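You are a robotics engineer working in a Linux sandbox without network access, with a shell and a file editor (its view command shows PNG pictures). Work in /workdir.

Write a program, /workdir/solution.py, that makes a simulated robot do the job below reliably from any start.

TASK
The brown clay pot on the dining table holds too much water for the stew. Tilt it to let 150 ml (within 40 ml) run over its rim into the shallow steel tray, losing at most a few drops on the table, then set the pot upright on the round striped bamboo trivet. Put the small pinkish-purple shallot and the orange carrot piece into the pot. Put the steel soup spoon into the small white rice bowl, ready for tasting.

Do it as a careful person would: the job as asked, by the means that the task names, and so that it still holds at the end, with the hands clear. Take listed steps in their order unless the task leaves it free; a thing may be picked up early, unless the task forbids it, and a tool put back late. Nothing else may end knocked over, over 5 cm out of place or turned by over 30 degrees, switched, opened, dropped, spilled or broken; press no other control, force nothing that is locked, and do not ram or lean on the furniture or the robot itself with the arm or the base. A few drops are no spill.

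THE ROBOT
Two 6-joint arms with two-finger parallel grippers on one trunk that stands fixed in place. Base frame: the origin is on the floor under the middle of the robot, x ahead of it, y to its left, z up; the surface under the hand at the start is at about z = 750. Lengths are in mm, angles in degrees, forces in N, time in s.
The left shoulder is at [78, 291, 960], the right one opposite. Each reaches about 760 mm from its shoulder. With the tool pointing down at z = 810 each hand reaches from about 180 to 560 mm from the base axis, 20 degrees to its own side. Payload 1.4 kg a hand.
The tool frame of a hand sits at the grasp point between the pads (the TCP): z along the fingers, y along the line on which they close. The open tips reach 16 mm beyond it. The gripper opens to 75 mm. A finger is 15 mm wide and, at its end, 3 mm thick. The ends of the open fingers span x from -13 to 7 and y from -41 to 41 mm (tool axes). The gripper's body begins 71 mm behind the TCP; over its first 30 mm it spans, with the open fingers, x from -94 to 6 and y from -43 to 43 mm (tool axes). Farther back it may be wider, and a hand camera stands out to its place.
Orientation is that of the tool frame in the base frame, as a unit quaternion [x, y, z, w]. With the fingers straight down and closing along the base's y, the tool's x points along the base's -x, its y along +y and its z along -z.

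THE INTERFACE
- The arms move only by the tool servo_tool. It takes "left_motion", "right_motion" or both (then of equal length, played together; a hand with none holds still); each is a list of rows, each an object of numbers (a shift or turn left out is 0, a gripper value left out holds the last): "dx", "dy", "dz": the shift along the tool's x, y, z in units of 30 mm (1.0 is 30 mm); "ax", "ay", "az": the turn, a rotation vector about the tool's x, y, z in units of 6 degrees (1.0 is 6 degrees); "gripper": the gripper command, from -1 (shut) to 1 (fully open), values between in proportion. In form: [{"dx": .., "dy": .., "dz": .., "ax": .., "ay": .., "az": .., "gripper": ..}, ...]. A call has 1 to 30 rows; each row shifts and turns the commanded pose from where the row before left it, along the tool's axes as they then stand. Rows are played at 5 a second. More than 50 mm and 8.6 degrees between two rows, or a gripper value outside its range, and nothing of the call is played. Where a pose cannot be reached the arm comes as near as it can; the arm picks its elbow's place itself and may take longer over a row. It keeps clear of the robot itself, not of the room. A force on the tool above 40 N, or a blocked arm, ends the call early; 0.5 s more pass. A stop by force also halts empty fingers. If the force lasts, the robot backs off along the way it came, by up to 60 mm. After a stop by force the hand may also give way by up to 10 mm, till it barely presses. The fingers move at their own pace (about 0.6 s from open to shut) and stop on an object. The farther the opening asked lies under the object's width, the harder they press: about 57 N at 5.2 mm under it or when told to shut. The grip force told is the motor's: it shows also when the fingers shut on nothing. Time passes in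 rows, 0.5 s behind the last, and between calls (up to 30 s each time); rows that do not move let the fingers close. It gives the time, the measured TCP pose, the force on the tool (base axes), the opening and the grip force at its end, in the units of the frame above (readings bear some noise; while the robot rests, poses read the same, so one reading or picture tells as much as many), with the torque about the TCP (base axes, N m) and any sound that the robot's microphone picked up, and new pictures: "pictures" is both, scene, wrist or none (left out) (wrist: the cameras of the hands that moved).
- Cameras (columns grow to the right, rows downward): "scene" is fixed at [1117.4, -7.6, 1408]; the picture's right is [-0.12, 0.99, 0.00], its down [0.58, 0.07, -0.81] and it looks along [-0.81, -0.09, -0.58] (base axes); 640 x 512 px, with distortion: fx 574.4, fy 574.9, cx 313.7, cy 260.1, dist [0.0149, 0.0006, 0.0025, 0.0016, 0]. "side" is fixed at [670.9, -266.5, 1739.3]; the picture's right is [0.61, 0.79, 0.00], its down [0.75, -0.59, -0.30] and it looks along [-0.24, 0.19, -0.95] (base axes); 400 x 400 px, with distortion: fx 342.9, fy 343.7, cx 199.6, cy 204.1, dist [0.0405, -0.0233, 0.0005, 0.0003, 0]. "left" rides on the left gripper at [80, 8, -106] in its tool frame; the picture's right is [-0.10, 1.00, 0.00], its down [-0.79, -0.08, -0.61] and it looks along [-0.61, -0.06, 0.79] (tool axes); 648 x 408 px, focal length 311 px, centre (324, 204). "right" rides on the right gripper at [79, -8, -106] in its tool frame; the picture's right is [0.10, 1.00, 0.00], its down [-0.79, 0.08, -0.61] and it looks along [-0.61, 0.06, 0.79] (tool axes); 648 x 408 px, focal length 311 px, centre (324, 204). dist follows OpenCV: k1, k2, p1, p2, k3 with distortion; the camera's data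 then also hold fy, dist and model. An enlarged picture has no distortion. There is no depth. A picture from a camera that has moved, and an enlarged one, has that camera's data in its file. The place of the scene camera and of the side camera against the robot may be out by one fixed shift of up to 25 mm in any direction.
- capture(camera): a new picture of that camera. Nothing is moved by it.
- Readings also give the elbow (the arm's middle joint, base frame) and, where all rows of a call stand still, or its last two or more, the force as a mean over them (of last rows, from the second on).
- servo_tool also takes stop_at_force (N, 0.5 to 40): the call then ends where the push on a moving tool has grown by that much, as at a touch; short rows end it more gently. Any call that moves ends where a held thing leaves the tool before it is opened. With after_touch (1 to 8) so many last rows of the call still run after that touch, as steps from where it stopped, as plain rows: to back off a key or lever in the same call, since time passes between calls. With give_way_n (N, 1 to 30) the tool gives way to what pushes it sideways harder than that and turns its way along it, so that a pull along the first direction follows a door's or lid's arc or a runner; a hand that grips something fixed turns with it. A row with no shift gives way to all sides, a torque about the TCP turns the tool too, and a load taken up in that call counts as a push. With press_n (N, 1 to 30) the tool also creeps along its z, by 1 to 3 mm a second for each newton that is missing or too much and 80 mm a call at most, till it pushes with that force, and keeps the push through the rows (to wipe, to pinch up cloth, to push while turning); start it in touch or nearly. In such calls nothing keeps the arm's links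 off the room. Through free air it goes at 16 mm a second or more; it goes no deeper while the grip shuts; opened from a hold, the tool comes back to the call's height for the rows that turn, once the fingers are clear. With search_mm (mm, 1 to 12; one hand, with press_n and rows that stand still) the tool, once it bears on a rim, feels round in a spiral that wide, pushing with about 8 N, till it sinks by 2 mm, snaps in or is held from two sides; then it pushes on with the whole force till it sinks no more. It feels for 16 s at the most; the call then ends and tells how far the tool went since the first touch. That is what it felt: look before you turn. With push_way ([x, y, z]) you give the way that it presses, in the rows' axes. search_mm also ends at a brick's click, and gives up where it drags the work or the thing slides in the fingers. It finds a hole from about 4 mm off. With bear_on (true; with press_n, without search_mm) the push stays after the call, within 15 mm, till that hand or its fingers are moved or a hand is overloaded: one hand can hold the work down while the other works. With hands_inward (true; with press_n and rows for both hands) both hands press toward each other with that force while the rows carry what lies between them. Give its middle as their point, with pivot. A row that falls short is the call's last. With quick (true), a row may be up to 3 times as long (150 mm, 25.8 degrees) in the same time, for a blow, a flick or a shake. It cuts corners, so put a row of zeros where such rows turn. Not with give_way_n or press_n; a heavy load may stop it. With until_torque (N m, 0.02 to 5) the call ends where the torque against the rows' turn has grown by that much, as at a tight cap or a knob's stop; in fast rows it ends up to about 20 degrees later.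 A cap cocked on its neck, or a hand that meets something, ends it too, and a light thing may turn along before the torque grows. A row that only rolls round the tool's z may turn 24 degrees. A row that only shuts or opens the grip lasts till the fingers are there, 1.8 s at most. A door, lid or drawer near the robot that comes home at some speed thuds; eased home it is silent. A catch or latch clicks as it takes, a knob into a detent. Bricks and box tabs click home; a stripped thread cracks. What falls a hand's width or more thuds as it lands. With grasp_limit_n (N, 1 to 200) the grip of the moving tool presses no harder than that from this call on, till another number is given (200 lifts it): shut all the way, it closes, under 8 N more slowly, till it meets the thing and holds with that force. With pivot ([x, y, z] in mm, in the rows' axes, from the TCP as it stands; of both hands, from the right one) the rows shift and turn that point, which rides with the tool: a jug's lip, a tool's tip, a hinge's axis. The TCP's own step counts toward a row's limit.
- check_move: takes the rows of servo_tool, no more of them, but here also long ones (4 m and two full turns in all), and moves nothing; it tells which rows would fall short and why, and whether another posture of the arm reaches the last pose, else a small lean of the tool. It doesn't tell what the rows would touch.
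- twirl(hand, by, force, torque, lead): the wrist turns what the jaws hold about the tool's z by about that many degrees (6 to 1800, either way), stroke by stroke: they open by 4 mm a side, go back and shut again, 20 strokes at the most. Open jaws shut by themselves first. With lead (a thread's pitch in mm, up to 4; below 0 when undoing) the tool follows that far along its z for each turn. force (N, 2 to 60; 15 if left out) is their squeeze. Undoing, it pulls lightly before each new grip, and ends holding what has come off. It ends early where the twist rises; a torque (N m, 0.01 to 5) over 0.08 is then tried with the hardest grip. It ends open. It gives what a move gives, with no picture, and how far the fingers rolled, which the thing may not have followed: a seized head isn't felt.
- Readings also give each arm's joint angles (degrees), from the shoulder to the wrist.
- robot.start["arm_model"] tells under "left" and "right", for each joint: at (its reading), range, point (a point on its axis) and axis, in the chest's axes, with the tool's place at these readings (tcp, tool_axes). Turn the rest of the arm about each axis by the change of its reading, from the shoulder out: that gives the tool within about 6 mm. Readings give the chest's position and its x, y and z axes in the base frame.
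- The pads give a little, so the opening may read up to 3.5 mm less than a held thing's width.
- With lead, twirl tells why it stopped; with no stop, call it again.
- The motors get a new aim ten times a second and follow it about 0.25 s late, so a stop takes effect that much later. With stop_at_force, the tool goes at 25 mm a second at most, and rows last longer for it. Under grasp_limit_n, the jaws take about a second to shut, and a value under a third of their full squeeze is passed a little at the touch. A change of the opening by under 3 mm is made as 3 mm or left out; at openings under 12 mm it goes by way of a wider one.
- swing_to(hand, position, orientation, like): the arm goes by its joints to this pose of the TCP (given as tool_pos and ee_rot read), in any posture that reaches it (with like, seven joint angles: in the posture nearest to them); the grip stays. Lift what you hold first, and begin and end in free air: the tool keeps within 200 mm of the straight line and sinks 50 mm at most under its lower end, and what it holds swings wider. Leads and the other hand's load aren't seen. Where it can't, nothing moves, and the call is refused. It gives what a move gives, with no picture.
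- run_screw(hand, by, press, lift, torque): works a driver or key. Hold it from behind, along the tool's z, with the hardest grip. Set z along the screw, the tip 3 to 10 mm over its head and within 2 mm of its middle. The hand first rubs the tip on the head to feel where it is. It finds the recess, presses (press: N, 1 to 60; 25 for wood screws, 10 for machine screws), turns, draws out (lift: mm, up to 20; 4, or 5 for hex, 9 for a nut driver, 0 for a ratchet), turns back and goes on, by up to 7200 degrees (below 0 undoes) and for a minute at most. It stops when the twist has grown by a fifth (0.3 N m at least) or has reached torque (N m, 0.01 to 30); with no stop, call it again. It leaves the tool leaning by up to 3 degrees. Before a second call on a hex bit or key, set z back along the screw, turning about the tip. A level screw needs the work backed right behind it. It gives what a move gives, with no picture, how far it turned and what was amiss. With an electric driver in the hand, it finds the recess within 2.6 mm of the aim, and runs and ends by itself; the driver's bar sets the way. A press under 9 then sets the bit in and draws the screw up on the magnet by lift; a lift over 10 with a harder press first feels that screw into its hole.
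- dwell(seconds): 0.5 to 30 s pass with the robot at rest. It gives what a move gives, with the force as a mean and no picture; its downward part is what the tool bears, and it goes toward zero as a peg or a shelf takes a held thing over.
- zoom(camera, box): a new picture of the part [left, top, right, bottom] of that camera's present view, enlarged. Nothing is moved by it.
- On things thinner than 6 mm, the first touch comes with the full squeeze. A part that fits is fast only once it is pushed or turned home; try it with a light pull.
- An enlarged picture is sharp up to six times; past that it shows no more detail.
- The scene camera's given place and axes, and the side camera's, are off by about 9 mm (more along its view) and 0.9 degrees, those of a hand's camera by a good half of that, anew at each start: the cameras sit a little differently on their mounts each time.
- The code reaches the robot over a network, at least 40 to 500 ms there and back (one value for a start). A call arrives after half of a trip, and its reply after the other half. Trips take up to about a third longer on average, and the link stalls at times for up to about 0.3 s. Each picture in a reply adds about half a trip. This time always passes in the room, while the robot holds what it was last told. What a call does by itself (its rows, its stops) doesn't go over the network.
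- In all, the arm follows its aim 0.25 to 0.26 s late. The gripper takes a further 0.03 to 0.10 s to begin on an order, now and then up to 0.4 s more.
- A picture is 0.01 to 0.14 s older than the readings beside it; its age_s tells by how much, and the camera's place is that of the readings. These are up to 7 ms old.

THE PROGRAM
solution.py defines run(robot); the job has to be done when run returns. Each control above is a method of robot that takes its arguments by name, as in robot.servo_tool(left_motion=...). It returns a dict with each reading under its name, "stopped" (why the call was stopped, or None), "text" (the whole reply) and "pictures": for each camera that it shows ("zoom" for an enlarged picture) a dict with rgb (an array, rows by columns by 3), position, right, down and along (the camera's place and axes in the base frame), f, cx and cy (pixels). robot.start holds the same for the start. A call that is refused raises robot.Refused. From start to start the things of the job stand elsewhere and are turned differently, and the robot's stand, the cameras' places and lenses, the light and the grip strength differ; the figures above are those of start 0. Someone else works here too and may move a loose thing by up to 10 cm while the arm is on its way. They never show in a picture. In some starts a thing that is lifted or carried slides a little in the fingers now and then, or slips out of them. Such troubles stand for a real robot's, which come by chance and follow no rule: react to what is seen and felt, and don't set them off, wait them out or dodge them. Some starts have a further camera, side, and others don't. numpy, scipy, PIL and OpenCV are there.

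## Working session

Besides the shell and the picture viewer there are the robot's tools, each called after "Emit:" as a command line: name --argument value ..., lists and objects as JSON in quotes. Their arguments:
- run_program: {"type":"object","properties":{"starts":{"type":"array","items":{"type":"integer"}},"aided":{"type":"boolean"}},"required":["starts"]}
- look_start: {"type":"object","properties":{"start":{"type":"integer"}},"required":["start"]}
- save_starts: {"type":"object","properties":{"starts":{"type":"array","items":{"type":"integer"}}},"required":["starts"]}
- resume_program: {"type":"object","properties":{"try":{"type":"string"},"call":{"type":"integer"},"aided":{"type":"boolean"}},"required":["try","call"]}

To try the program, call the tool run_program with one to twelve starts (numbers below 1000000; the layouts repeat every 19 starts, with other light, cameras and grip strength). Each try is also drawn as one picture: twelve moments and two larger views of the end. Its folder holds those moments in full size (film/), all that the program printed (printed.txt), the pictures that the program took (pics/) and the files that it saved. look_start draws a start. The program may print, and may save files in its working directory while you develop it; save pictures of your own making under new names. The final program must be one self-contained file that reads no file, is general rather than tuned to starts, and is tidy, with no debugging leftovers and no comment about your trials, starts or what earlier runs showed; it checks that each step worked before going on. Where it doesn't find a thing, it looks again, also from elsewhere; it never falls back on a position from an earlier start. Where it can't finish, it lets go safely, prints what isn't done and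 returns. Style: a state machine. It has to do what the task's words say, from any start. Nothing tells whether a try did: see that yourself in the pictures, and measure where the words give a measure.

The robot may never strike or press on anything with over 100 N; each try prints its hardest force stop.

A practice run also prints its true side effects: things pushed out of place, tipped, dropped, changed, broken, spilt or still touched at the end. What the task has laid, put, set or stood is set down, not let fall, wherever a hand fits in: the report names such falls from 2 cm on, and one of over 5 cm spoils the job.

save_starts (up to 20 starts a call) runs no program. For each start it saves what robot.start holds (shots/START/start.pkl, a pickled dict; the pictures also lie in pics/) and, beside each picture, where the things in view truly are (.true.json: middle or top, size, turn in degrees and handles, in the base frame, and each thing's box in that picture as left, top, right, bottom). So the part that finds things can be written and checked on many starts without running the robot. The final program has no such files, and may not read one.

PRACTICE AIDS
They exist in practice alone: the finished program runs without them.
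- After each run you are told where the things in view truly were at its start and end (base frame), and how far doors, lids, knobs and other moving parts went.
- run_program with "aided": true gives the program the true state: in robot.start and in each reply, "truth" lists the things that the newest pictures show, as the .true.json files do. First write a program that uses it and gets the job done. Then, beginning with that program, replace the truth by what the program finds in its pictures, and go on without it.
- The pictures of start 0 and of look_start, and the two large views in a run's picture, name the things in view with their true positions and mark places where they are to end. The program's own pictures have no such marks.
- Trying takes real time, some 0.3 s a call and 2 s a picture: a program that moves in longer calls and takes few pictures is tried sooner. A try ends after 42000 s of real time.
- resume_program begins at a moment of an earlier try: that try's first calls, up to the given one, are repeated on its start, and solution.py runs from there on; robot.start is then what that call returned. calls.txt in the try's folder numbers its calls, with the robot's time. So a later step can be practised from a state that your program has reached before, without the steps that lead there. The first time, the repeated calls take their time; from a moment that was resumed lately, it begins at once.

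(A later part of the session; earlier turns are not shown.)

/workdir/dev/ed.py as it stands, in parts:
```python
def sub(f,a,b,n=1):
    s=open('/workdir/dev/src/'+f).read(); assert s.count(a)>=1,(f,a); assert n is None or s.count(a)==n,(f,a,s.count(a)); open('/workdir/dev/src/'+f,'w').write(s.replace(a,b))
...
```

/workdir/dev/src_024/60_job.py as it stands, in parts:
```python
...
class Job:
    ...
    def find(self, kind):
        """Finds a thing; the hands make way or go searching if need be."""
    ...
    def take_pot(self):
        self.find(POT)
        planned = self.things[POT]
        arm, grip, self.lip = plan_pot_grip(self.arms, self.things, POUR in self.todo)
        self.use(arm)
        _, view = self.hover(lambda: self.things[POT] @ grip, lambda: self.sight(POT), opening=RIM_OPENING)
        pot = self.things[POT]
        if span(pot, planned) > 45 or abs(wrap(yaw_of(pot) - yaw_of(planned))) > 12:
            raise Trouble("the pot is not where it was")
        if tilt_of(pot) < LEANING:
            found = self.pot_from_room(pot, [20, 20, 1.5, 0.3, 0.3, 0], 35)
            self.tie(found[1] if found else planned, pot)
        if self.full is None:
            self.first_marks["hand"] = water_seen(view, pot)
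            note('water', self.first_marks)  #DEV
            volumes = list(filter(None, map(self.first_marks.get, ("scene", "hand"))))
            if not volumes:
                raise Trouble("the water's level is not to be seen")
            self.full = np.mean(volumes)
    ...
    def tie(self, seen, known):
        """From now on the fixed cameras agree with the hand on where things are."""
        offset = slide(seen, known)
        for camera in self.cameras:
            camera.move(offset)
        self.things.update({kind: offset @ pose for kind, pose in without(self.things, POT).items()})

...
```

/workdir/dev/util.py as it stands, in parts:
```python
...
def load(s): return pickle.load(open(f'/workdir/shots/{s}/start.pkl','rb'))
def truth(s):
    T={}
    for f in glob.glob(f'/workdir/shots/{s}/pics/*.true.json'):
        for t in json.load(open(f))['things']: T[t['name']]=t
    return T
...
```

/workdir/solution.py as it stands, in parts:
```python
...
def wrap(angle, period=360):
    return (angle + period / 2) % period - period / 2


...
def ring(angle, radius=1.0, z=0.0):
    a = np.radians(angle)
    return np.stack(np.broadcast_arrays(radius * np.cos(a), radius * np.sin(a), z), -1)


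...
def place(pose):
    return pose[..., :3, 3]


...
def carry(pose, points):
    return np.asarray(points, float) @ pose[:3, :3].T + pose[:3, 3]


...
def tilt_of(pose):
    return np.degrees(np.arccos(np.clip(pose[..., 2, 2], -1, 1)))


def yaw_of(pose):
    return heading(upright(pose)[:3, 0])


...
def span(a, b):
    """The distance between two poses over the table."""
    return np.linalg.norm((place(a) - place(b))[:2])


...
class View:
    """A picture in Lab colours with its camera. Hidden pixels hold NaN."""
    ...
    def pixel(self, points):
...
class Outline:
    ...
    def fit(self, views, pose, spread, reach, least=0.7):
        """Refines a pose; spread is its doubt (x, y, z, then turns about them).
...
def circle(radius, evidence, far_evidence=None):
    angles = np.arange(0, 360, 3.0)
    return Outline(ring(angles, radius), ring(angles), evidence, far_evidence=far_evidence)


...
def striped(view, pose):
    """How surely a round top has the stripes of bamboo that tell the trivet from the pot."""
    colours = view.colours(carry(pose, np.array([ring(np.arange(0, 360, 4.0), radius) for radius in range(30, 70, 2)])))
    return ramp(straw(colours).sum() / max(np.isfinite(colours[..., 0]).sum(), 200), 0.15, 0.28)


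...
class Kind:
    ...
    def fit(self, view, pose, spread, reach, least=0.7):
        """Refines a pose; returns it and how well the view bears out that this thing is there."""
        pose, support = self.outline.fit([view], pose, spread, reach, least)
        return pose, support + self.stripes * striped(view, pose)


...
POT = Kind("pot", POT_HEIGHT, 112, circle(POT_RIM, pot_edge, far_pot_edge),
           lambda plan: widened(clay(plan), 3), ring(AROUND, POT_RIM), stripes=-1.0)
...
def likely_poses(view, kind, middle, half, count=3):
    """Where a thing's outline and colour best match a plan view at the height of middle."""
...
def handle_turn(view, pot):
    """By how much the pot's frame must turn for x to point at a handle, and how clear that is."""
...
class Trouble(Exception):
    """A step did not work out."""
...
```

```bash
cd /workdir && cat > dev/t611b.py <<'EOF'
import sys, json, numpy as np, cv2
sys.path.insert(0,'/workdir')
from PIL import Image
import solution as S
def pic(n,run='026_start611'):
    p=json.load(open(f'/workdir/runs/{run}/pics/{n}.json')); p['rgb']=np.array(Image.open(f'/workdir/runs/{run}/pics/{n}.png').convert('RGB')); return p
print(pic('004_scene').keys())
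ims=[]
for a,b in [('004_scene','005_zoom'),('006_side','007_zoom'),('008_scene','009_zoom'),('025_scene','026_zoom'),('031_scene','032_zoom')]:
    v=S.View(pic(a)); z=S.View(pic(b)); im=pic(b)['rgb'].copy()
    for rough,score in S.likely_poses(v,S.POT,S.TABLE_MIDDLE+S.UP*S.POT.height,S.TABLE_HALF)[:1]:
        pose,sup=S.POT.fit(z,rough,[10,10,15,1.5,1.5,0],12,least=0.55)
        t,c=S.handle_turn(z,pose)
        print(a,S.place(rough),round(score,2),'->',S.place(pose).round(0),round(S.tilt_of(pose),1),round(sup,2),'stripes',round(S.striped(z,pose),2),'yaw',round(S.wrap(S.yaw_of(pose)+t,180),1),round(c,2))
        for q in z.pixel(S.carry(pose,S.ring(np.arange(0,360,6.),S.POT_RIM))): cv2.circle(im,tuple(int(x) for x in q),2,(0,255,0),-1)
    ims.append(cv2.resize(im,(480,384)))
ims.append(ims[0]*0)
Image.fromarray(np.vstack([np.hstack(ims[:3]),np.hstack(ims[3:])])).save('dev/t611.png')
EOF
python3 dev/t611b.py; sed -n 1395,1440p solution.py; sed -n 1181,1203p solution.py
```

```text
dict_keys(['position', 'right', 'down', 'along', 'f', 'cx', 'cy', 'fy', 'dist', 'model', 'age_s', 'rgb'])
004_scene [528. -15. 810.] 0.75 -> [540.  -9. 829.] 1.6 1.0 stripes 0.0 yaw 90.0 0.71
006_side [525.  21. 810.] 0.7 -> [524.  20. 815.] 1.1 1.0 stripes 0.0 yaw -87.0 0.65
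008_scene [528. -15. 810.] 0.74 -> [540.  -9. 828.] 1.6 1.0 stripes 0.0 yaw 90.0 0.71
025_scene [528. -15. 810.] 0.72 -> [541.  -8. 829.] 1.6 1.0 stripes 0.0 yaw -87.0 0.69
031_scene [528. -15. 810.] 0.72 -> [540.  -8. 829.] 1.7 1.0 stripes 0.0 yaw -87.0 0.68
class Job:
    def __init__(self, robot):
        self.robot = robot
        self.arms = [Arm(robot, side) for side in ("right", "left")]
        self.cameras = [FixedCamera(robot, name) for name in ("scene", "side") if name in robot.start["pictures"]]
        self.todo = [POUR, STAND, ADD_SHALLOT, ADD_CARROT, LAY_SPOON]
        self.things, self.items = {}, {}        # last known poses of the dishes and of the food
        self.arm = self.arms[0]                 # the arm at work
        self.held, self.hold = None, None       # what it holds, and its pose in the tool frame
        self.full, self.poured = None, 0.0      # ml in the pot at first, and ml let out
        self.first_marks, self.marks = {}, {}   # ml that each camera saw: at first, and before a pour
        self.meant = 0.0                        # ml that the last pour should have let out
        self.lip = self.direction = None        # of the pour: in the pot's frame and in the room
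        self.cleared = TABLE_MIDDLE             # the place from which the pot was taken
        self.spoon_yaw = None                   # the way in which the spoon is laid into the bowl
        self.passes = 0                         # how often the pot was set down on the way

    def run(self):
        state, failures, endings = self.survey, Counter(), iter((self.give_up, self.put_down_here))
        while state is not None:
            try:
                state = state()
            except (Trouble, ValueError, self.robot.Refused) as trouble:
                print(f"Trouble: {trouble}.")
                failures[len(self.todo), self.held] += 1
                state = self.recover if max(failures.values()) < ATTEMPTS else next(endings, None)
        print("Not done: " + "; ".join(self.todo) + "." if self.todo else "The job is done.")

    def next_step(self):
        if not self.todo:
            return self.review
        if not {POT, TRAY, TRIVET, BOWL} <= {*self.things, self.held}:
            return self.survey
        take, bring = {POUR: (self.take_pot, self.carry_to_tray),
                       STAND: (self.take_pot, self.stand_pot),
                       ADD_SHALLOT: (self.spot_food, self.drop_food),
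                       ADD_CARROT: (self.spot_food, self.drop_food),
                       LAY_SPOON: (self.take_spoon, self.lay_spoon)}[self.todo[0]]
        return take if self.held is None else bring

    def finish_step(self):
        self.todo.pop(0)
        return self.next_step()

    # Handling ----------------------------------------------------------------

def plan_pot_grip(arms, things, to_pour):
    """The arm, the rim grip in the pot's frame and the lip that suit what is still to do."""
    pot, others, plans = things[POT], without(things, POT), []
    trivet, lifted = on_trivet(things[TRIVET]), raised(pot, CARRY_HEIGHT)
    for arm, hand, lean in itertools.product(arms, (-1, 1), (20.0, 25.0, 30.0, 35.0)):
        pinch = rim_grip(hand, lean)
        pour = pour_merits(arm, pinch, 180.0, others).max() if to_pour else 0.0
        if pour < FEASIBLE:
            continue
        for angle in np.r_[60:121:15, 240:301:15]:
            grip = spin("z", angle) @ pinch
            take = (reach_merit(arm, pot @ grip) + merit(clearance(pot @ grip, HAND_BODY, others), 20)
                    + max(merit(arm.leeway(lifted @ grip) - 2, 14), -2.0)
                    + strain_merit(arm, lifted, grip, FULL_POT if to_pour else POURED_POT))
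            if take > FEASIBLE:
                stand = max(stand_merits(arm, trivet, grip, without(others, TRIVET)).max(), -1.5)
                wish = -0.015 * (lean - 20) - 0.005 * abs(wrap(angle - 90, 180))
                plans.append((take + pour + stand + wish, arm, grip, angle + 180.0))
    if not plans:
        raise Trouble("no hand can reach the pot and do the pouring")
    return max(plans, key=lambda plan: plan[0])[1:]
```

View /workdir/dev/t611.png

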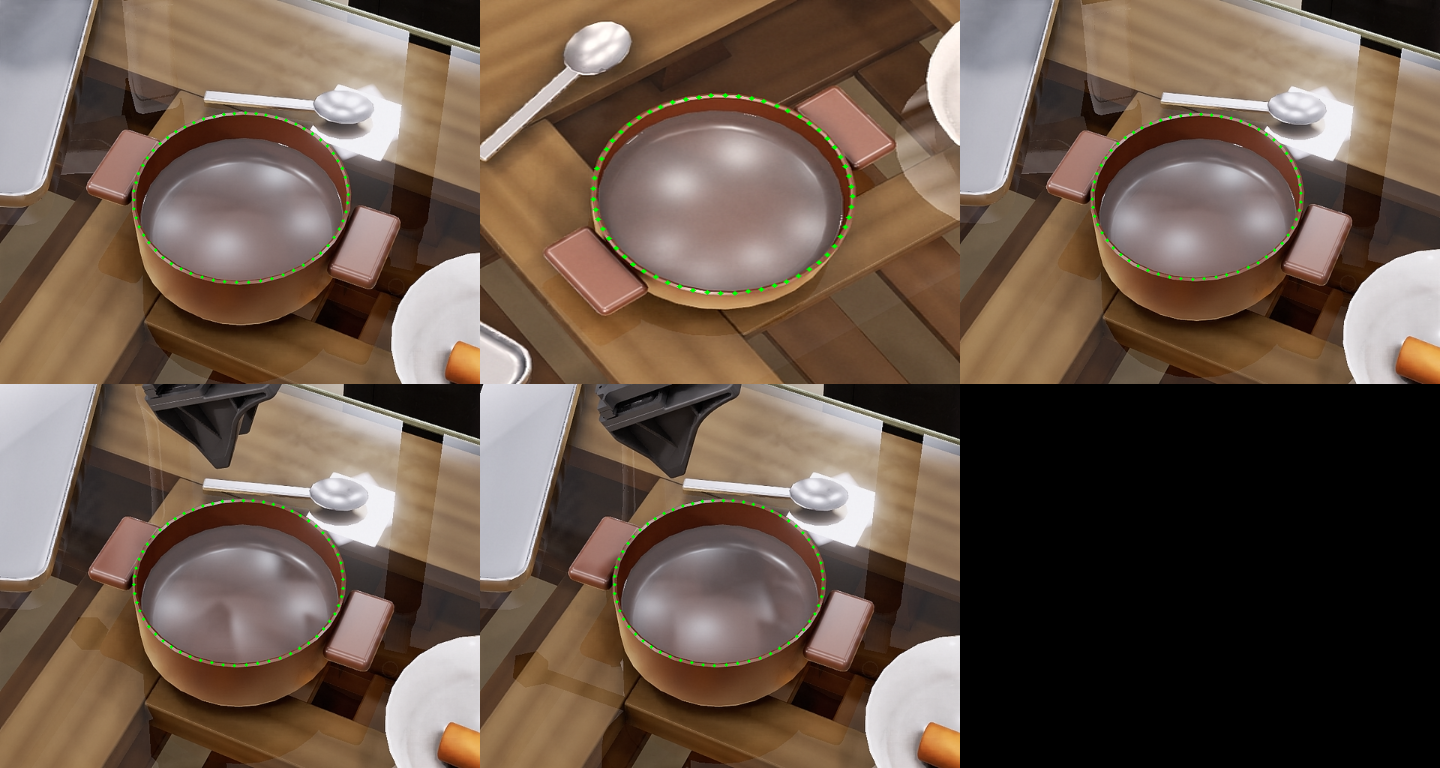

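```bash
cd /workdir && ls shots | wc -l && grep -n "CAMERAS_AGREE\|NEARBY\|ATTEMPTS\|LEANING" solution.py | head -20; ls dev/src; cat dev/ed.py; cat > dev/offs.py <<'EOF'
import sys, numpy as np, os
sys.path.insert(0,'/workdir'); sys.path.insert(0,'/workdir/dev')
import solution as S, util
from multiprocessing import Pool
def one(s):
    try:
        st=util.load(s); T=util.truth(s)
        t=np.array(T['clay pot']['middle'] if 'middle' in T['clay pot'] else T['clay pot']['top'],float)
    except Exception as e: return None
    out=[]
    for cam in ('scene','side'):
        if cam not in st['pictures']: out.append(np.nan); continue
        v=S.View(st['pictures'][cam]); best=np.nan
        for rough,score in S.likely_poses(v,S.POT,np.r_[t[:2],S.TABLE+S.POT.height],(100,100))[:1]:
            if score>0.45: best=np.linalg.norm((S.place(rough)-t)[:2])
        out.append(best)
    return out
ss=[s for s in os.listdir('/workdir/shots') if s.isdigit()]
with Pool(4) as p: R=np.array([r for r in p.map(one,ss) if r])
for k,c in enumerate(('scene','side')):
    x=R[:,k][np.isfinite(R[:,k])]; print(c,len(x),np.percentile(x,[50,75,90,95,99,100]).round(0))
EOF
timeout 500 python3 dev/offs.py
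```

```text
31
1377:NEARBY = (135, 135)         # how far from its last place a thing is looked for at first
1378:CAMERAS_AGREE = 60.0        # mm by which two fixed cameras may differ on a place
1379:LEANING = 4.0               # degrees beyond which the pot does not stand flat
1380:ATTEMPTS = 7
1420:                state = self.recover if max(failures.values()) < ATTEMPTS else next(endings, None)
1523:        middle, half = (TABLE_MIDDLE + UP * kind.height, TABLE_HALF) if near is None else (place(near), NEARBY)
1589:        leaning = kind is POT and tilt_of(pose) > LEANING
1633:                if span(pot, known) < CAMERAS_AGREE:
1652:        if tilt_of(pot) < LEANING:
10_geometry.py
20_kinematics.py
30_views.py
33_hand.py
35_things.py
37_food.py
39_water.py
40_arm.py
50_plans.py
60_job.py
def sub(f,a,b,n=1):
    s=open('/workdir/dev/src/'+f).read(); assert s.count(a)>=1,(f,a); assert n is None or s.count(a)==n,(f,a,s.count(a)); open('/workdir/dev/src/'+f,'w').write(s.replace(a,b))
def between(f,a,b,new):
    s=open('/workdir/dev/src/'+f).read(); i=s.index(a); j=s.index(b,i); open('/workdir/dev/src/'+f,'w').write(s[:i]+new+s[j:])Traceback (most recent call last):
  File "/workdir/dev/offs.py", line 21, in <module>
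    x=R[:,k][np.isfinite(R[:,k])]; print(c,len(x),np.percentile(x,[50,75,90,95,99,100]).round(0))
      ~^^^^^
IndexError: too many indices for array: array is 1-dimensional, but 2 were indexed
```

```bash
cd /workdir && ls shots | head -40 | tr '\n' ' '; s=$(ls shots | head -1); ls shots/$s shots/$s/pics; head -c 700 shots/$s/pics/*scene*.true.json
```

```text
0 1 10 11 114 12 13 133 14 15 152 16 17 171 18 19 190 2 209 228 3 38 4 5 57 6 7 76 8 9 95 shots/0:
pics
start.pkl

shots/0/pics:
000_left.json
000_left.png
000_left.true.json
000_right.json
000_right.png
000_right.true.json
000_scene.json
000_scene.png
000_scene.true.json
000_side.json
000_side.png
000_side.true.json
{"time_s": 0.0, "things": [{"name": "clay pot", "centre": [539.0, -16.0, 780.0], "size": [214.0, 143.0, 60.0], "yaw": 78.0, "tilt": 0, "foot_top_z": [750.0, 810.0], "box": [285, 321, 439, 421]}, {"name": "steel tray", "centre": [429.0, -312.0, 759.0], "size": [260.0, 180.0, 18.0], "yaw": -64.0, "tilt": 0, "foot_top_z": [750.0, 768.0], "box": [102, 271, 273, 377]}, {"name": "bamboo trivet", "centre": [340.0, 140.0, 754.0], "size": [166.0, 166.0, 8.0], "yaw": 1.0, "tilt": 0, "foot_top_z": [750.0, 758.0], "box": [406, 273, 507, 337]}, {"name": "shallot", "centre": [566.0, 220.0, 778.0], "size": [32.0, 28.0, 27.0], "yaw": 79.0, "tilt": 39, "foot_top_z": [754.0, 801.0], "box": [521, 391, 541, 411
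```

Emit:
save_starts --starts '[2001,2002,2003,2004,2005,2006,2007,2008,2009,2010,2011,2012,2013,2014,2015,2016,2017,2018,2019,611]'

```text
shots/2001: start.pkl, pics/000_scene.true.json, pics/000_right.true.json, pics/000_left.true.json, pics/000_side.true.json
shots/2002: start.pkl, pics/000_scene.true.json, pics/000_right.true.json, pics/000_left.true.json, pics/000_side.true.json
shots/2003: start.pkl, pics/000_scene.true.json, pics/000_right.true.json, pics/000_left.true.json, pics/000_side.true.json
shots/2004: start.pkl, pics/000_scene.true.json, pics/000_right.true.json, pics/000_left.true.json, pics/000_side.true.json
shots/2005: start.pkl, pics/000_scene.true.json, pics/000_right.true.json, pics/000_left.true.json, pics/000_side.true.json
shots/2006: start.pkl, pics/000_scene.true.json, pics/000_right.true.json, pics/000_left.true.json, pics/000_side.true.json
shots/2007: start.pkl, pics/000_scene.true.json, pics/000_right.true.json, pics/000_left.true.json, pics/000_side.true.json
shots/2008: start.pkl, pics/000_scene.true.json, pics/000_right.true.json, pics/000_left.true.json, pics/000_side.true.json
shots/2009: start.pkl, pics/000_scene.true.json, pics/000_right.true.json, pics/000_left.true.json, pics/000_side.true.json
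shots/2010: start.pkl, pics/000_scene.true.json, pics/000_right.true.json, pics/000_left.true.json, pics/000_side.true.json
shots/2011: start.pkl, pics/000_scene.true.json, pics/000_right.true.json, pics/000_left.true.json, pics/000_side.true.json
shots/2012: start.pkl, pics/000_scene.true.json, pics/000_right.true.json, pics/000_left.true.json, pics/000_side.true.json
shots/2013: start.pkl, pics/000_scene.true.json, pics/000_right.true.json, pics/000_left.true.json, pics/000_side.true.json
shots/2014: start.pkl, pics/000_scene.true.json, pics/000_right.true.json, pics/000_left.true.json, pics/000_side.true.json
shots/2015: start.pkl, pics/000_scene.true.json, pics/000_right.true.json, pics/000_left.true.json, pics/000_side.true.json
shots/2016: start.pkl, pics/000_scene.true.json, pics/000_right.true.json, pics/000_left.true.json, pics/000_side.true.json
shots/2017: start.pkl, pics/000_scene.true.json, pics/000_right.true.json, pics/000_left.true.json, pics/000_side.true.json
shots/2018: start.pkl, pics/000_scene.true.json, pics/000_right.true.json, pics/000_left.true.json, pics/000_side.true.json
shots/2019: start.pkl, pics/000_scene.true.json, pics/000_right.true.json, pics/000_left.true.json, pics/000_side.true.json
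shots/611: start.pkl, pics/000_scene.true.json, pics/000_right.true.json, pics/000_left.true.json, pics/000_side.true.json
```

```bash
cd /workdir && sed -i "s/t=np.array(T\['clay pot'\].*/t=np.array(T['clay pot']['centre'],float)/" dev/offs.py && timeout 500 python3 dev/offs.py
```

```text
scene 51 [19. 26. 33. 38. 45. 51.]
side 42 [15. 17. 20. 21. 28. 30.]
```

```bash
cd /workdir/dev && python3 - <<'EOF'
from ed import *
sub('60_job.py','''        if span(pot, planned) > 45 or abs(wrap(yaw_of(pot) - yaw_of(planned))) > 12:
            raise Trouble("the pot is not where it was")
        if tilt_of(pot) < LEANING:
''','''        standing_flat = tilt_of(pot) < LEANING
        if span(pot, planned) > 45 or abs(wrap(yaw_of(pot) - yaw_of(planned))) > 12:
            self.find(POT)      # either the pot has been moved, or the fixed camera is far out
            if standing_flat and span(pot, self.things[POT]) < CAMERA_OUT:
                self.tie(self.things[POT], pot)
            raise Trouble("the pot is not where it seemed to be")
        if standing_flat:
''')
sub('60_job.py','''LEANING = 4.0 ''','''CAMERA_OUT = 80.0           # mm by which a fixed camera may differ from the hand
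LEANING = 4.0 ''')
EOF
python3 build.py final; cd /workdir; md5sum solution.py; diff runs/026_start611/solution.py solution.py; python3 -c "import solution"; cp -r dev/src dev/src_027
```

```text
2106 lines
30ef7175c95731fba97ba3ce4bb78237  solution.py
1378a1379
> CAMERA_OUT = 80.0           # mm by which a fixed camera may differ from the hand
1649a1651
>         standing_flat = tilt_of(pot) < LEANING
1651,1652c1653,1657
<             raise Trouble("the pot is not where it was")
<         if tilt_of(pot) < LEANING:
---
>             self.find(POT)      # either the pot has been moved, or the fixed camera is far out
>             if standing_flat and span(pot, self.things[POT]) < CAMERA_OUT:
>                 self.tie(self.things[POT], pot)
>             raise Trouble("the pot is not where it seemed to be")
>         if standing_flat:
```

Emit:
run_program --starts '[611,613,614,615,616,617,618,619,620,621,622,623]'

```text
start 611: the program ran to its end; ended at 193 s after 145 calls; force stops 0; side effects: none; picture: runs/028_start611/film.png
truly, at the start (base frame, mm): clay pot middle [529.0, 37.0, 780.0], turned 92.0 degrees; steel tray middle [473.0, -237.0, 759.0], turned 21.0 degrees; bamboo trivet middle [332.0, 292.0, 754.0], turned -86.0 degrees; shallot middle [566.0, 270.0, 778.0], turned 79.0 degrees; carrot piece middle [570.0, 229.0, 775.0], turned 90.0 degrees; soup spoon middle [394.0, 11.0, 754.0], turned 106.0 degrees; rice bowl middle [570.0, 240.0, 782.0], turned 90.0 degrees; yellow mango middle [370.0, 450.0, 778.0], turned 160.0 degrees; dinner plate middle [530.0, 520.0, 760.0], turned 90.0 degrees
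truly, at the end (base frame, mm): clay pot middle [331.0, 280.0, 788.0], turned -169.0 degrees; steel tray middle [473.0, -237.0, 759.0], turned 20.0 degrees; bamboo trivet middle [332.0, 292.0, 754.0], turned -86.0 degrees; shallot middle [359.0, 273.0, 777.0], turned 28.0 degrees; carrot piece middle [306.0, 289.0, 775.0], turned 150.0 degrees; soup spoon middle [588.0, 226.0, 796.0], turned 148.0 degrees; rice bowl middle [564.0, 238.0, 782.0], turned 88.0 degrees; yellow mango middle [370.0, 450.0, 778.0], turned 160.0 degrees; yellow mango middle [360.0, 730.0, 778.0], turned 100.0 degrees; dinner plate middle [530.0, 520.0, 760.0], turned 90.0 degrees
Trouble: the pot is not where it seemed to be.
About 150 ml have been poured.
The job is done.

start 613: the program ran to its end; ended at 210 s after 132 calls; force stops 0; side effects: none; picture: runs/028_start613/film.png
truly, at the start (base frame, mm): clay pot middle [444.0, -9.0, 780.0], turned -158.0 degrees; steel tray middle [422.0, -286.0, 759.0], turned 86.0 degrees; bamboo trivet middle [267.0, 223.0, 754.0], turned -9.0 degrees; shallot middle [466.0, 220.0, 778.0], turned 79.0 degrees; carrot piece middle [470.0, 179.0, 775.0], turned 90.0 degrees; soup spoon middle [232.0, -125.0, 754.0], turned -39.0 degrees; rice bowl middle [470.0, 190.0, 782.0], turned 90.0 degrees; yellow mango middle [270.0, 400.0, 778.0], turned 160.0 degrees; dinner plate middle [430.0, 470.0, 760.0], turned 90.0 degrees
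truly, at the end (base frame, mm): clay pot middle [267.0, 229.0, 788.0], turned -124.0 degrees; steel tray middle [422.0, -286.0, 759.0], turned 86.0 degrees; bamboo trivet middle [267.0, 223.0, 754.0], turned -9.0 degrees; shallot middle [291.0, 227.0, 777.0], turned 34.0 degrees; carrot piece middle [243.0, 229.0, 775.0], turned 52.0 degrees; soup spoon middle [479.0, 164.0, 796.0], turned 109.0 degrees; rice bowl middle [468.0, 190.0, 782.0], turned 87.0 degrees; yellow mango middle [270.0, 400.0, 778.0], turned 160.0 degrees; yellow mango middle [260.0, 680.0, 778.0], turned 100.0 degrees; knotted fruit bag middle [393.0, 670.0, 790.0], turned 89.0 degrees; dinner plate middle [430.0, 470.0, 760.0], turned 90.0 degrees
About 143 ml have been poured.
The job is done.

start 614: the program ran to its end; ended at 204 s after 138 calls; force stops 0; side effects: none; picture: runs/028_start614/film.png
truly, at the start (base frame, mm): clay pot middle [535.0, -7.0, 780.0], turned -154.0 degrees; steel tray middle [449.0, -327.0, 759.0], turned 116.0 degrees; bamboo trivet middle [287.0, 153.0, 754.0], turned 11.0 degrees; shallot middle [466.0, 220.0, 778.0], turned 79.0 degrees; carrot piece middle [470.0, 179.0, 775.0], turned 90.0 degrees; soup spoon middle [227.0, -40.0, 754.0], turned 68.0 degrees; rice bowl middle [470.0, 190.0, 782.0], turned 90.0 degrees; yellow mango middle [270.0, 400.0, 778.0], turned 160.0 degrees; dinner plate middle [430.0, 470.0, 760.0], turned 90.0 degrees
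truly, at the end (base frame, mm): clay pot middle [283.0, 152.0, 788.0], turned -111.0 degrees; steel tray middle [449.0, -327.0, 759.0], turned 116.0 degrees; bamboo trivet middle [287.0, 153.0, 754.0], turned 11.0 degrees; shallot middle [307.0, 159.0, 777.0], turned 34.0 degrees; carrot piece middle [260.0, 146.0, 775.0], turned 38.0 degrees; soup spoon middle [477.0, 214.0, 795.0], turned -109.0 degrees; rice bowl middle [468.0, 190.0, 782.0], turned 86.0 degrees; yellow mango middle [270.0, 400.0, 778.0], turned 160.0 degrees; yellow mango middle [260.0, 680.0, 778.0], turned 100.0 degrees; knotted fruit bag middle [393.0, 670.0, 790.0], turned 89.0 degrees; dinner plate middle [430.0, 470.0, 760.0], turned 90.0 degrees; baby food flask middle [507.0, 790.0, 882.0], turned 90.0 degrees
About 154 ml have been poured.
Trouble: the fingers have missed the spoon.
The job is done.

start 615: the program ran to its end; ended at 176 s after 130 calls; force stops 0; side effects: none; picture: runs/028_start615/film.png
truly, at the start (base frame, mm): clay pot middle [550.0, -11.0, 780.0], turned -15.0 degrees; steel tray middle [591.0, -260.0, 759.0], turned -90.0 degrees; bamboo trivet middle [393.0, 204.0, 754.0], turned 175.0 degrees; shallot middle [566.0, 220.0, 778.0], turned 79.0 degrees; carrot piece middle [570.0, 179.0, 775.0], turned 90.0 degrees; soup spoon middle [385.0, -187.0, 754.0], turned -145.0 degrees; rice bowl middle [570.0, 190.0, 782.0], turned 90.0 degrees; yellow mango middle [370.0, 400.0, 778.0], turned 160.0 degrees
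truly, at the end (base frame, mm): clay pot middle [388.0, 206.0, 788.0], turned 29.0 degrees; steel tray middle [591.0, -260.0, 759.0], turned -90.0 degrees; bamboo trivet middle [393.0, 204.0, 754.0], turned 175.0 degrees; shallot middle [415.0, 207.0, 777.0], turned 6.0 degrees; carrot piece middle [365.0, 208.0, 775.0], turned -1.0 degrees; soup spoon middle [568.0, 216.0, 794.0], turned -86.0 degrees; rice bowl middle [564.0, 192.0, 782.0], turned 81.0 degrees; yellow mango middle [370.0, 400.0, 778.0], turned 160.0 degrees; yellow mango middle [360.0, 680.0, 778.0], turned 100.0 degrees; knotted fruit bag middle [493.0, 670.0, 790.0], turned 89.0 degrees; dinner plate middle [530.0, 470.0, 760.0], turned 90.0 degrees
About 145 ml have been poured.
Trouble: the left arm was stopped: stopped in row 6 (left hand): the held thing left the tool; the commanded pose is now the measured one.
Trouble: the spoon has slipped out of the fingers.
The job is done.

start 616: the program ran to its end; ended at 169 s after 135 calls; force stops 0; side effects: none; picture: runs/028_start616/film.png
truly, at the start (base frame, mm): clay pot middle [375.0, 22.0, 780.0], turned -176.0 degrees; steel tray middle [424.0, -281.0, 759.0], turned -78.0 degrees; bamboo trivet middle [282.0, 208.0, 754.0], turned -83.0 degrees; shallot middle [466.0, 220.0, 778.0], turned 79.0 degrees; carrot piece middle [470.0, 179.0, 775.0], turned 90.0 degrees; soup spoon middle [251.0, -197.0, 754.0], turned 91.0 degrees; rice bowl middle [470.0, 190.0, 782.0], turned 90.0 degrees; yellow mango middle [270.0, 400.0, 778.0], turned 160.0 degrees; dinner plate middle [430.0, 470.0, 760.0], turned 90.0 degrees; white basket middle [640.0, 330.0, 778.0], turned 90.0 degrees; chayote middle [670.0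, 350.0, 784.0], turned 50.0 degrees
truly, at the end (base frame, mm): clay pot middle [283.0, 209.0, 788.0], turned -121.0 degrees; steel tray middle [424.0, -281.0, 759.0], turned -78.0 degrees; bamboo trivet middle [282.0, 208.0, 754.0], turned -83.0 degrees; shallot middle [306.0, 208.0, 777.0], turned 27.0 degrees; carrot piece middle [259.0, 211.0, 775.0], turned 58.0 degrees; soup spoon middle [478.0, 162.0, 797.0], turned 106.0 degrees; rice bowl middle [467.0, 191.0, 782.0], turned 85.0 degrees; yellow mango middle [270.0, 400.0, 778.0], turned 160.0 degrees; dinner plate middle [430.0, 470.0, 760.0], turned 90.0 degrees
About 138 ml have been poured.
The job is done.

start 617: the program ran to its end; ended at 153 s after 118 calls; force stops 0; side effects: none; picture: runs/028_start617/film.png
truly, at the start (base frame, mm): clay pot middle [470.0, 40.0, 780.0], turned 90.0 degrees; steel tray middle [442.0, -235.0, 759.0], turned -21.0 degrees; bamboo trivet middle [300.0, 273.0, 754.0], turned 106.0 degrees; shallot middle [516.0, 270.0, 778.0], turned 79.0 degrees; carrot piece middle [520.0, 229.0, 775.0], turned 90.0 degrees; soup spoon middle [298.0, 53.0, 754.0], turned 56.0 degrees; rice bowl middle [520.0, 240.0, 782.0], turned 90.0 degrees; yellow mango middle [320.0, 450.0, 778.0], turned 160.0 degrees; dinner plate middle [480.0, 520.0, 760.0], turned 90.0 degrees
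truly, at the end (base frame, mm): clay pot middle [302.0, 275.0, 788.0], turned 96.0 degrees; steel tray middle [442.0, -235.0, 759.0], turned -21.0 degrees; bamboo trivet middle [300.0, 273.0, 754.0], turned 106.0 degrees; shallot middle [323.0, 276.0, 776.0], turned -2.0 degrees; carrot piece middle [276.0, 274.0, 775.0], turned 19.0 degrees; soup spoon middle [543.0, 228.0, 796.0], turned 147.0 degrees; rice bowl middle [518.0, 240.0, 782.0], turned 85.0 degrees; yellow mango middle [320.0, 450.0, 778.0], turned 160.0 degrees; yellow mango middle [310.0, 730.0, 778.0], turned 100.0 degrees; dinner plate middle [480.0, 520.0, 760.0], turned 90.0 degrees; knotted fruit bag middle [443.0, 720.0, 790.0], turned 89.0 degrees
About 158 ml have been poured.
The job is done.

start 618: the program ran to its end; ended at 143 s after 116 calls; force stops 0; side effects: none; picture: runs/028_start618/film.png
truly, at the start (base frame, mm): clay pot middle [496.0, 10.0, 780.0], turned 4.0 degrees; steel tray middle [381.0, -204.0, 759.0], turned 10.0 degrees; bamboo trivet middle [301.0, 235.0, 754.0], turned -175.0 degrees; shallot middle [516.0, 270.0, 778.0], turned 79.0 degrees; carrot piece middle [520.0, 229.0, 775.0], turned 90.0 degrees; soup spoon middle [290.0, 46.0, 754.0], turned 41.0 degrees; rice bowl middle [520.0, 240.0, 782.0], turned 90.0 degrees; yellow mango middle [320.0, 450.0, 778.0], turned 160.0 degrees; dinner plate middle [480.0, 520.0, 760.0], turned 90.0 degrees
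truly, at the end (base frame, mm): clay pot middle [312.0, 228.0, 788.0], turned 129.0 degrees; steel tray middle [381.0, -204.0, 759.0], turned 10.0 degrees; bamboo trivet middle [301.0, 235.0, 754.0], turned -175.0 degrees; shallot middle [339.0, 234.0, 777.0], turned 23.0 degrees; carrot piece middle [288.0, 222.0, 775.0], turned 20.0 degrees; soup spoon middle [521.0, 216.0, 795.0], turned 99.0 degrees; rice bowl middle [518.0, 240.0, 782.0], turned 86.0 degrees; yellow mango middle [320.0, 450.0, 778.0], turned 160.0 degrees; yellow mango middle [310.0, 730.0, 778.0], turned 100.0 degrees; dinner plate middle [480.0, 520.0, 760.0], turned 90.0 degrees; knotted fruit bag middle [443.0, 720.0, 790.0], turned 89.0 degrees
About 156 ml have been poured.
The job is done.

start 619: the program ran to its end; ended at 176 s after 124 calls; force stops 0; side effects: none; picture: runs/028_start619/film.png
truly, at the start (base frame, mm): clay pot middle [562.0, -10.0, 780.0], turned -83.0 degrees; steel tray middle [495.0, -311.0, 759.0], turned -21.0 degrees; bamboo trivet middle [375.0, 226.0, 754.0], turned -1.0 degrees; shallot middle [566.0, 220.0, 778.0], turned 79.0 degrees; carrot piece middle [570.0, 179.0, 775.0], turned 90.0 degrees; soup spoon middle [361.0, 41.0, 754.0], turned -6.0 degrees; rice bowl middle [570.0, 190.0, 782.0], turned 90.0 degrees; yellow mango middle [370.0, 400.0, 778.0], turned 160.0 degrees
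truly, at the end (base frame, mm): clay pot middle [379.0, 234.0, 788.0], turned -48.0 degrees; steel tray middle [495.0, -311.0, 759.0], turned -21.0 degrees; bamboo trivet middle [375.0, 226.0, 754.0], turned -1.0 degrees; shallot middle [405.0, 233.0, 777.0], turned -11.0 degrees; carrot piece middle [354.0, 237.0, 775.0], turned 109.0 degrees; soup spoon middle [567.0, 165.0, 795.0], turned 100.0 degrees; rice bowl middle [561.0, 190.0, 782.0], turned 80.0 degrees; yellow mango middle [370.0, 400.0, 778.0], turned 160.0 degrees; dinner plate middle [530.0, 470.0, 760.0], turned 90.0 degrees
About 148 ml have been poured.
Trouble: the left arm was stopped: stopped in row 6 (left hand): the held thing left the tool; the commanded pose is now the measured one.
Trouble: the spoon has slipped out of the fingers.
The job is done.

start 620: the program ran to its end; ended at 142 s after 113 calls; force stops 0; side effects: none; picture: runs/028_start620/film.png
truly, at the start (base frame, mm): clay pot middle [470.0, 40.0, 780.0], turned 90.0 degrees; steel tray middle [552.0, -275.0, 759.0], turned 44.0 degrees; bamboo trivet middle [330.0, 240.0, 754.0], turned 90.0 degrees; shallot middle [516.0, 270.0, 778.0], turned 79.0 degrees; carrot piece middle [520.0, 229.0, 775.0], turned 90.0 degrees; soup spoon middle [305.0, 59.0, 754.0], turned -23.0 degrees; rice bowl middle [520.0, 240.0, 782.0], turned 90.0 degrees; yellow mango middle [320.0, 450.0, 778.0], turned 160.0 degrees; dinner plate middle [480.0, 520.0, 760.0], turned 90.0 degrees
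truly, at the end (base frame, mm): clay pot middle [328.0, 240.0, 788.0], turned 121.0 degrees; steel tray middle [552.0, -275.0, 759.0], turned 44.0 degrees; bamboo trivet middle [330.0, 240.0, 754.0], turned 90.0 degrees; shallot middle [355.0, 245.0, 777.0], turned 14.0 degrees; carrot piece middle [306.0, 236.0, 775.0], turned 20.0 degrees; soup spoon middle [521.0, 214.0, 795.0], turned 98.0 degrees; rice bowl middle [517.0, 240.0, 782.0], turned 84.0 degrees; yellow mango middle [320.0, 450.0, 778.0], turned 160.0 degrees; yellow mango middle [310.0, 730.0, 778.0], turned 100.0 degrees; dinner plate middle [480.0, 520.0, 760.0], turned 90.0 degrees; knotted fruit bag middle [443.0, 720.0, 790.0], turned 89.0 degrees
About 156 ml have been poured.
The job is done.

start 621: the program ran to its end; ended at 145 s after 114 calls; force stops 0; side effects: none; picture: runs/028_start621/film.png
truly, at the start (base frame, mm): clay pot middle [532.0, 8.0, 780.0], turned 6.0 degrees; steel tray middle [468.0, -238.0, 759.0], turned 80.0 degrees; bamboo trivet middle [302.0, 237.0, 754.0], turned -65.0 degrees; shallot middle [516.0, 270.0, 778.0], turned 79.0 degrees; carrot piece middle [520.0, 229.0, 775.0], turned 90.0 degrees; soup spoon middle [298.0, 10.0, 754.0], turned -61.0 degrees; rice bowl middle [520.0, 240.0, 782.0], turned 90.0 degrees; yellow mango middle [320.0, 450.0, 778.0], turned 160.0 degrees; dinner plate middle [480.0, 520.0, 760.0], turned 90.0 degrees
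truly, at the end (base frame, mm): clay pot middle [309.0, 236.0, 788.0], turned 19.0 degrees; steel tray middle [468.0, -238.0, 759.0], turned 80.0 degrees; bamboo trivet middle [302.0, 237.0, 754.0], turned -65.0 degrees; shallot middle [336.0, 241.0, 777.0], turned 15.0 degrees; carrot piece middle [285.0, 236.0, 775.0], turned 19.0 degrees; soup spoon middle [519.0, 214.0, 795.0], turned 99.0 degrees; rice bowl middle [515.0, 240.0, 782.0], turned 80.0 degrees; yellow mango middle [320.0, 450.0, 778.0], turned 160.0 degrees; yellow mango middle [310.0, 730.0, 778.0], turned 100.0 degrees; dinner plate middle [480.0, 520.0, 760.0], turned 90.0 degrees
About 145 ml have been poured.
The job is done.

start 622: the program ran to its end; ended at 171 s after 115 calls; force stops 0; side effects: none; picture: runs/028_start622/film.png
truly, at the start (base frame, mm): clay pot middle [393.0, 47.0, 780.0], turned -172.0 degrees; steel tray middle [378.0, -233.0, 759.0], turned 12.0 degrees; bamboo trivet middle [266.0, 247.0, 754.0], turned 91.0 degrees; shallot middle [466.0, 270.0, 778.0], turned 79.0 degrees; carrot piece middle [470.0, 229.0, 775.0], turned 90.0 degrees; soup spoon middle [240.0, -20.0, 754.0], turned 90.0 degrees; rice bowl middle [470.0, 240.0, 782.0], turned 90.0 degrees; yellow mango middle [270.0, 450.0, 778.0], turned 160.0 degrees; dinner plate middle [430.0, 520.0, 760.0], turned 90.0 degrees
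truly, at the end (base frame, mm): clay pot middle [269.0, 253.0, 788.0], turned -112.0 degrees; steel tray middle [378.0, -233.0, 759.0], turned 12.0 degrees; bamboo trivet middle [266.0, 247.0, 754.0], turned 91.0 degrees; shallot middle [296.0, 254.0, 777.0], turned 22.0 degrees; carrot piece middle [244.0, 254.0, 775.0], turned 11.0 degrees; soup spoon middle [493.0, 249.0, 795.0], turned -159.0 degrees; rice bowl middle [468.0, 240.0, 782.0], turned 87.0 degrees; yellow mango middle [270.0, 450.0, 778.0], turned 160.0 degrees; dinner plate middle [430.0, 520.0, 760.0], turned 90.0 degrees
About 141 ml have been poured.
The job is done.

start 623: the program ran to its end; ended at 288 s after 158 calls; force stops 0; side effects: none; picture: runs/028_start623/film.png
truly, at the start (base frame, mm): clay pot middle [531.0, -24.0, 780.0], turned -98.0 degrees; steel tray middle [454.0, -347.0, 759.0], turned -29.0 degrees; bamboo trivet middle [237.0, 135.0, 754.0], turned -170.0 degrees; shallot middle [466.0, 220.0, 778.0], turned 79.0 degrees; carrot piece middle [470.0, 179.0, 775.0], turned 90.0 degrees; soup spoon middle [249.0, -55.0, 754.0], turned -32.0 degrees; rice bowl middle [470.0, 190.0, 782.0], turned 90.0 degrees; yellow mango middle [270.0, 400.0, 778.0], turned 160.0 degrees; dinner plate middle [430.0, 470.0, 760.0], turned 90.0 degrees
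truly, at the end (base frame, mm): clay pot middle [250.0, 138.0, 788.0], turned -64.0 degrees; steel tray middle [454.0, -347.0, 759.0], turned -29.0 degrees; bamboo trivet middle [237.0, 135.0, 754.0], turned -170.0 degrees; shallot middle [275.0, 147.0, 777.0], turned 51.0 degrees; carrot piece middle [230.0, 131.0, 775.0], turned 116.0 degrees; soup spoon middle [485.0, 213.0, 795.0], turned -130.0 degrees; rice bowl middle [468.0, 191.0, 782.0], turned 88.0 degrees; yellow mango middle [270.0, 400.0, 778.0], turned 160.0 degrees; dinner plate middle [430.0, 470.0, 760.0], turned 90.0 degrees
About 147 ml have been poured.
Trouble: the right arm was stopped: stopped in row 6 (right hand): the held thing left the tool; the commanded pose is now the measured one.
Trouble: the spoon has slipped out of the fingers.
Trouble: the right arm was stopped: stopped in row 6 (right hand): the held thing left the tool; the commanded pose is now the measured one.
Trouble: the spoon has slipped out of the fingers.
The job is done.
```

```bash
cd /workdir && md5sum solution.py runs/028_start623/solution.py && ls runs | tail -14 | tr '\n' ' '; echo; grep -l "slipped" runs/0{19,20,22,23,24,25,26,28}_*/printed.txt | while read f; do echo "$f: $(grep -h -o -e 'row [0-9]* ([a-z]* hand): the held thing left' -e 'the [a-z ]* has slipped' $f | tr '\n' ';')"; done; grep -n "SPOON_GRIP\|SPOON_OPENING\|WIDTHS =" solution.py | head; sed -n "$(grep -n '^def spoon_take_merits' solution.py | cut -d: -f1),+52p" solution.py
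```

```text
30ef7175c95731fba97ba3ce4bb78237  solution.py
30ef7175c95731fba97ba3ce4bb78237  runs/028_start623/solution.py
026_start611 026_start612 028_start611 028_start613 028_start614 028_start615 028_start616 028_start617 028_start618 028_start619 028_start620 028_start621 028_start622 028_start623 
runs/019_start484/printed.txt: row 11 (right hand): the held thing left;the pot has slipped;
runs/020_start495/printed.txt: row 11 (left hand): the held thing left;the pot has slipped;row 6 (left hand): the held thing left;the pot has slipped;
runs/020_start496/printed.txt: row 11 (left hand): the held thing left;the pot has slipped;row 6 (left hand): the held thing left;the carrot piece has slipped;row 6 (left hand): the held thing left;the carrot piece has slipped;
runs/020_start499/printed.txt: row 6 (left hand): the held thing left;the spoon has slipped;
runs/020_start501/printed.txt: row 9 (right hand): the held thing left;the pot has slipped;row 6 (left hand): the held thing left;the carrot piece has slipped;
runs/020_start510/printed.txt: row 6 (left hand): the held thing left;the spoon has slipped;
runs/024_start523/printed.txt: row 12 (right hand): the held thing left;the pot has slipped;row 6 (left hand): the held thing left;the carrot piece has slipped;
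runs/024_start533/printed.txt: row 1 (left hand): the held thing left;the pot has slipped;
runs/025_start509/printed.txt: row 6 (left hand): the held thing left;the carrot piece has slipped;
runs/025_start514/printed.txt: row 6 (left hand): the held thing left;the carrot piece has slipped;
runs/025_start533/printed.txt: row 11 (left hand): the held thing left;the spoon has slipped;row 6 (left hand): the held thing left;the spoon has slipped;
runs/026_start602/printed.txt: row 6 (left hand): the held thing left;the spoon has slipped;
runs/026_start608/printed.txt: row 6 (left hand): the held thing left;the spoon has slipped;
runs/028_start615/printed.txt: row 6 (left hand): the held thing left;the spoon has slipped;
runs/028_start619/printed.txt: row 6 (left hand): the held thing left;the spoon has slipped;
runs/028_start623/printed.txt: row 6 (right hand): the held thing left;the spoon has slipped;row 6 (right hand): the held thing left;the spoon has slipped;
1307:SPOON_OPENING = 34.0
1309:SPOON_GRIPS = downward(SPOON_WAIST, (-2, 0, 10.5), (0, 180), sways=(-8, 0, 8))[0]
1317:            + merit(clearance(hands, finger_body(SPOON_OPENING), without(things, POT)) + 6, 12)
1336:              + merit(room_in_bowl(hands, finger_body(SPOON_OPENING), things[BOWL]), 10)
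1344:    for arm, grip in itertools.product(arms, SPOON_GRIPS):
1360:                  + np.max([spoon_take_merits(taker, spoons, other, things) for other in SPOON_GRIPS[1::3]], 0))
1374:FOOD_GRIP, SPOON_GRIP, FULL_GRIP = 12.0, 30.0, 200.0
1375:WIDTHS = {POT: (SHUT, 14), SPOON: (4, 17), SHALLOT: (15, 38), CARROT: (15, 33)}      # of a good grip
2010:        self.descend(self.hover(goal_at, lambda: self.sight(SPOON), opening=SPOON_OPENING)[0])
2012:        self.close_on(SPOON, SPOON_GRIP)
def spoon_take_merits(arm, spoons, grip, things):
    hands = spoons @ grip
    return (reach_merit(arm, hands) + merit(clearance(hands, HAND_BODY, things), 20)
            + merit(clearance(hands, finger_body(SPOON_OPENING), without(things, POT)) + 6, 12)
            - 0.006 * abs(np.degrees(np.arcsin(grip[2, 0])) + 10) - 2 * abs(grip[2, 1]))


SCOOP_DOWN = shift([8, 0, BOWL_INSIDE[0, 1] + 8]) @ spin("y", 29.0) @ shift([-44, 0, SPOON.height])
HANDLE_DOWN = shift([-22, 0, BOWL_INSIDE[0, 1] + 1]) @ spin("y", -29.0) @ shift([67, 0, 7])


def spoon_in_bowl(bowl, yaws, lie=SCOOP_DOWN):
    """The spoon's poses with one end on the bowl's floor and the other on the rim."""
    return shift(place(bowl)) @ spin("z", yaws) @ lie


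def plan_spoon_lay(arm, grip, things):
    """The best pose in the bowl for the held spoon, and its merit."""
    spoons = spoon_in_bowl(things[BOWL], YAWS)
    hands = spoons @ grip
    overlook = np.degrees(np.arcsin(unit(place(backed(hands) @ arm.eye) - place(things[BOWL]))[:, 2]))
    merits = (reach_merit(arm, hands, 50) + merit(clearance(hands, HAND_BODY, things), 20)
              + merit(room_in_bowl(hands, finger_body(SPOON_OPENING), things[BOWL]), 10)
              + merit(overlook - 18, 12) - 0.002 * arm.effort(backed(hands)))
    return spoons[np.argmax(merits)], merits.max()


def plan_spoon_grip(arms, things):
    """The arm, the skew and the grip, in the spoon's frame; best is one that also reaches the bowl."""
    others, plans = without(things, SPOON), []
    for arm, grip in itertools.product(arms, SPOON_GRIPS):
        takes = spoon_take_merits(arm, things[SPOON] @ SKEWS, grip, others) - (SKEW_ANGLES / 20) ** 2
        if takes.max() > FEASIBLE:
            lay = max(plan_spoon_lay(arm, grip, others)[1], -1.4)
            plans.append((takes.max() + lay, arm, SKEWS[np.argmax(takes)], grip))
    if not plans:
        raise Trouble("no hand can reach the spoon")
    return max(plans, key=lambda plan: plan[0])[1:]


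def plan_spoon_rest(arm, taker, grip, things, near):
    """Where to lay the spoon on the table so that the taker can pick it up."""
    body, plans = np.array([[-55, 0, -5, 14], [0, 0, -5, 14], [44, 0, -5, 24]], float), []
    for spot, wish in zip(*free_spots(near)):
        spoons = shift(spot + UP * (TABLE + SPOON.height)) @ spin("z", YAWS)
        merits = (spoon_take_merits(arm, spoons, grip, things) + merit(clearance(spoons, body, things), 40) + wish
                  + np.max([spoon_take_merits(taker, spoons, other, things) for other in SPOON_GRIPS[1::3]], 0))
        plans.append((merits.max(), spoons[np.argmax(merits)]))
    worth, pose = max(plans, key=lambda plan: plan[0])
    if worth < FEASIBLE:
        raise Trouble("there is no free place for the spoon")
    return pose
```

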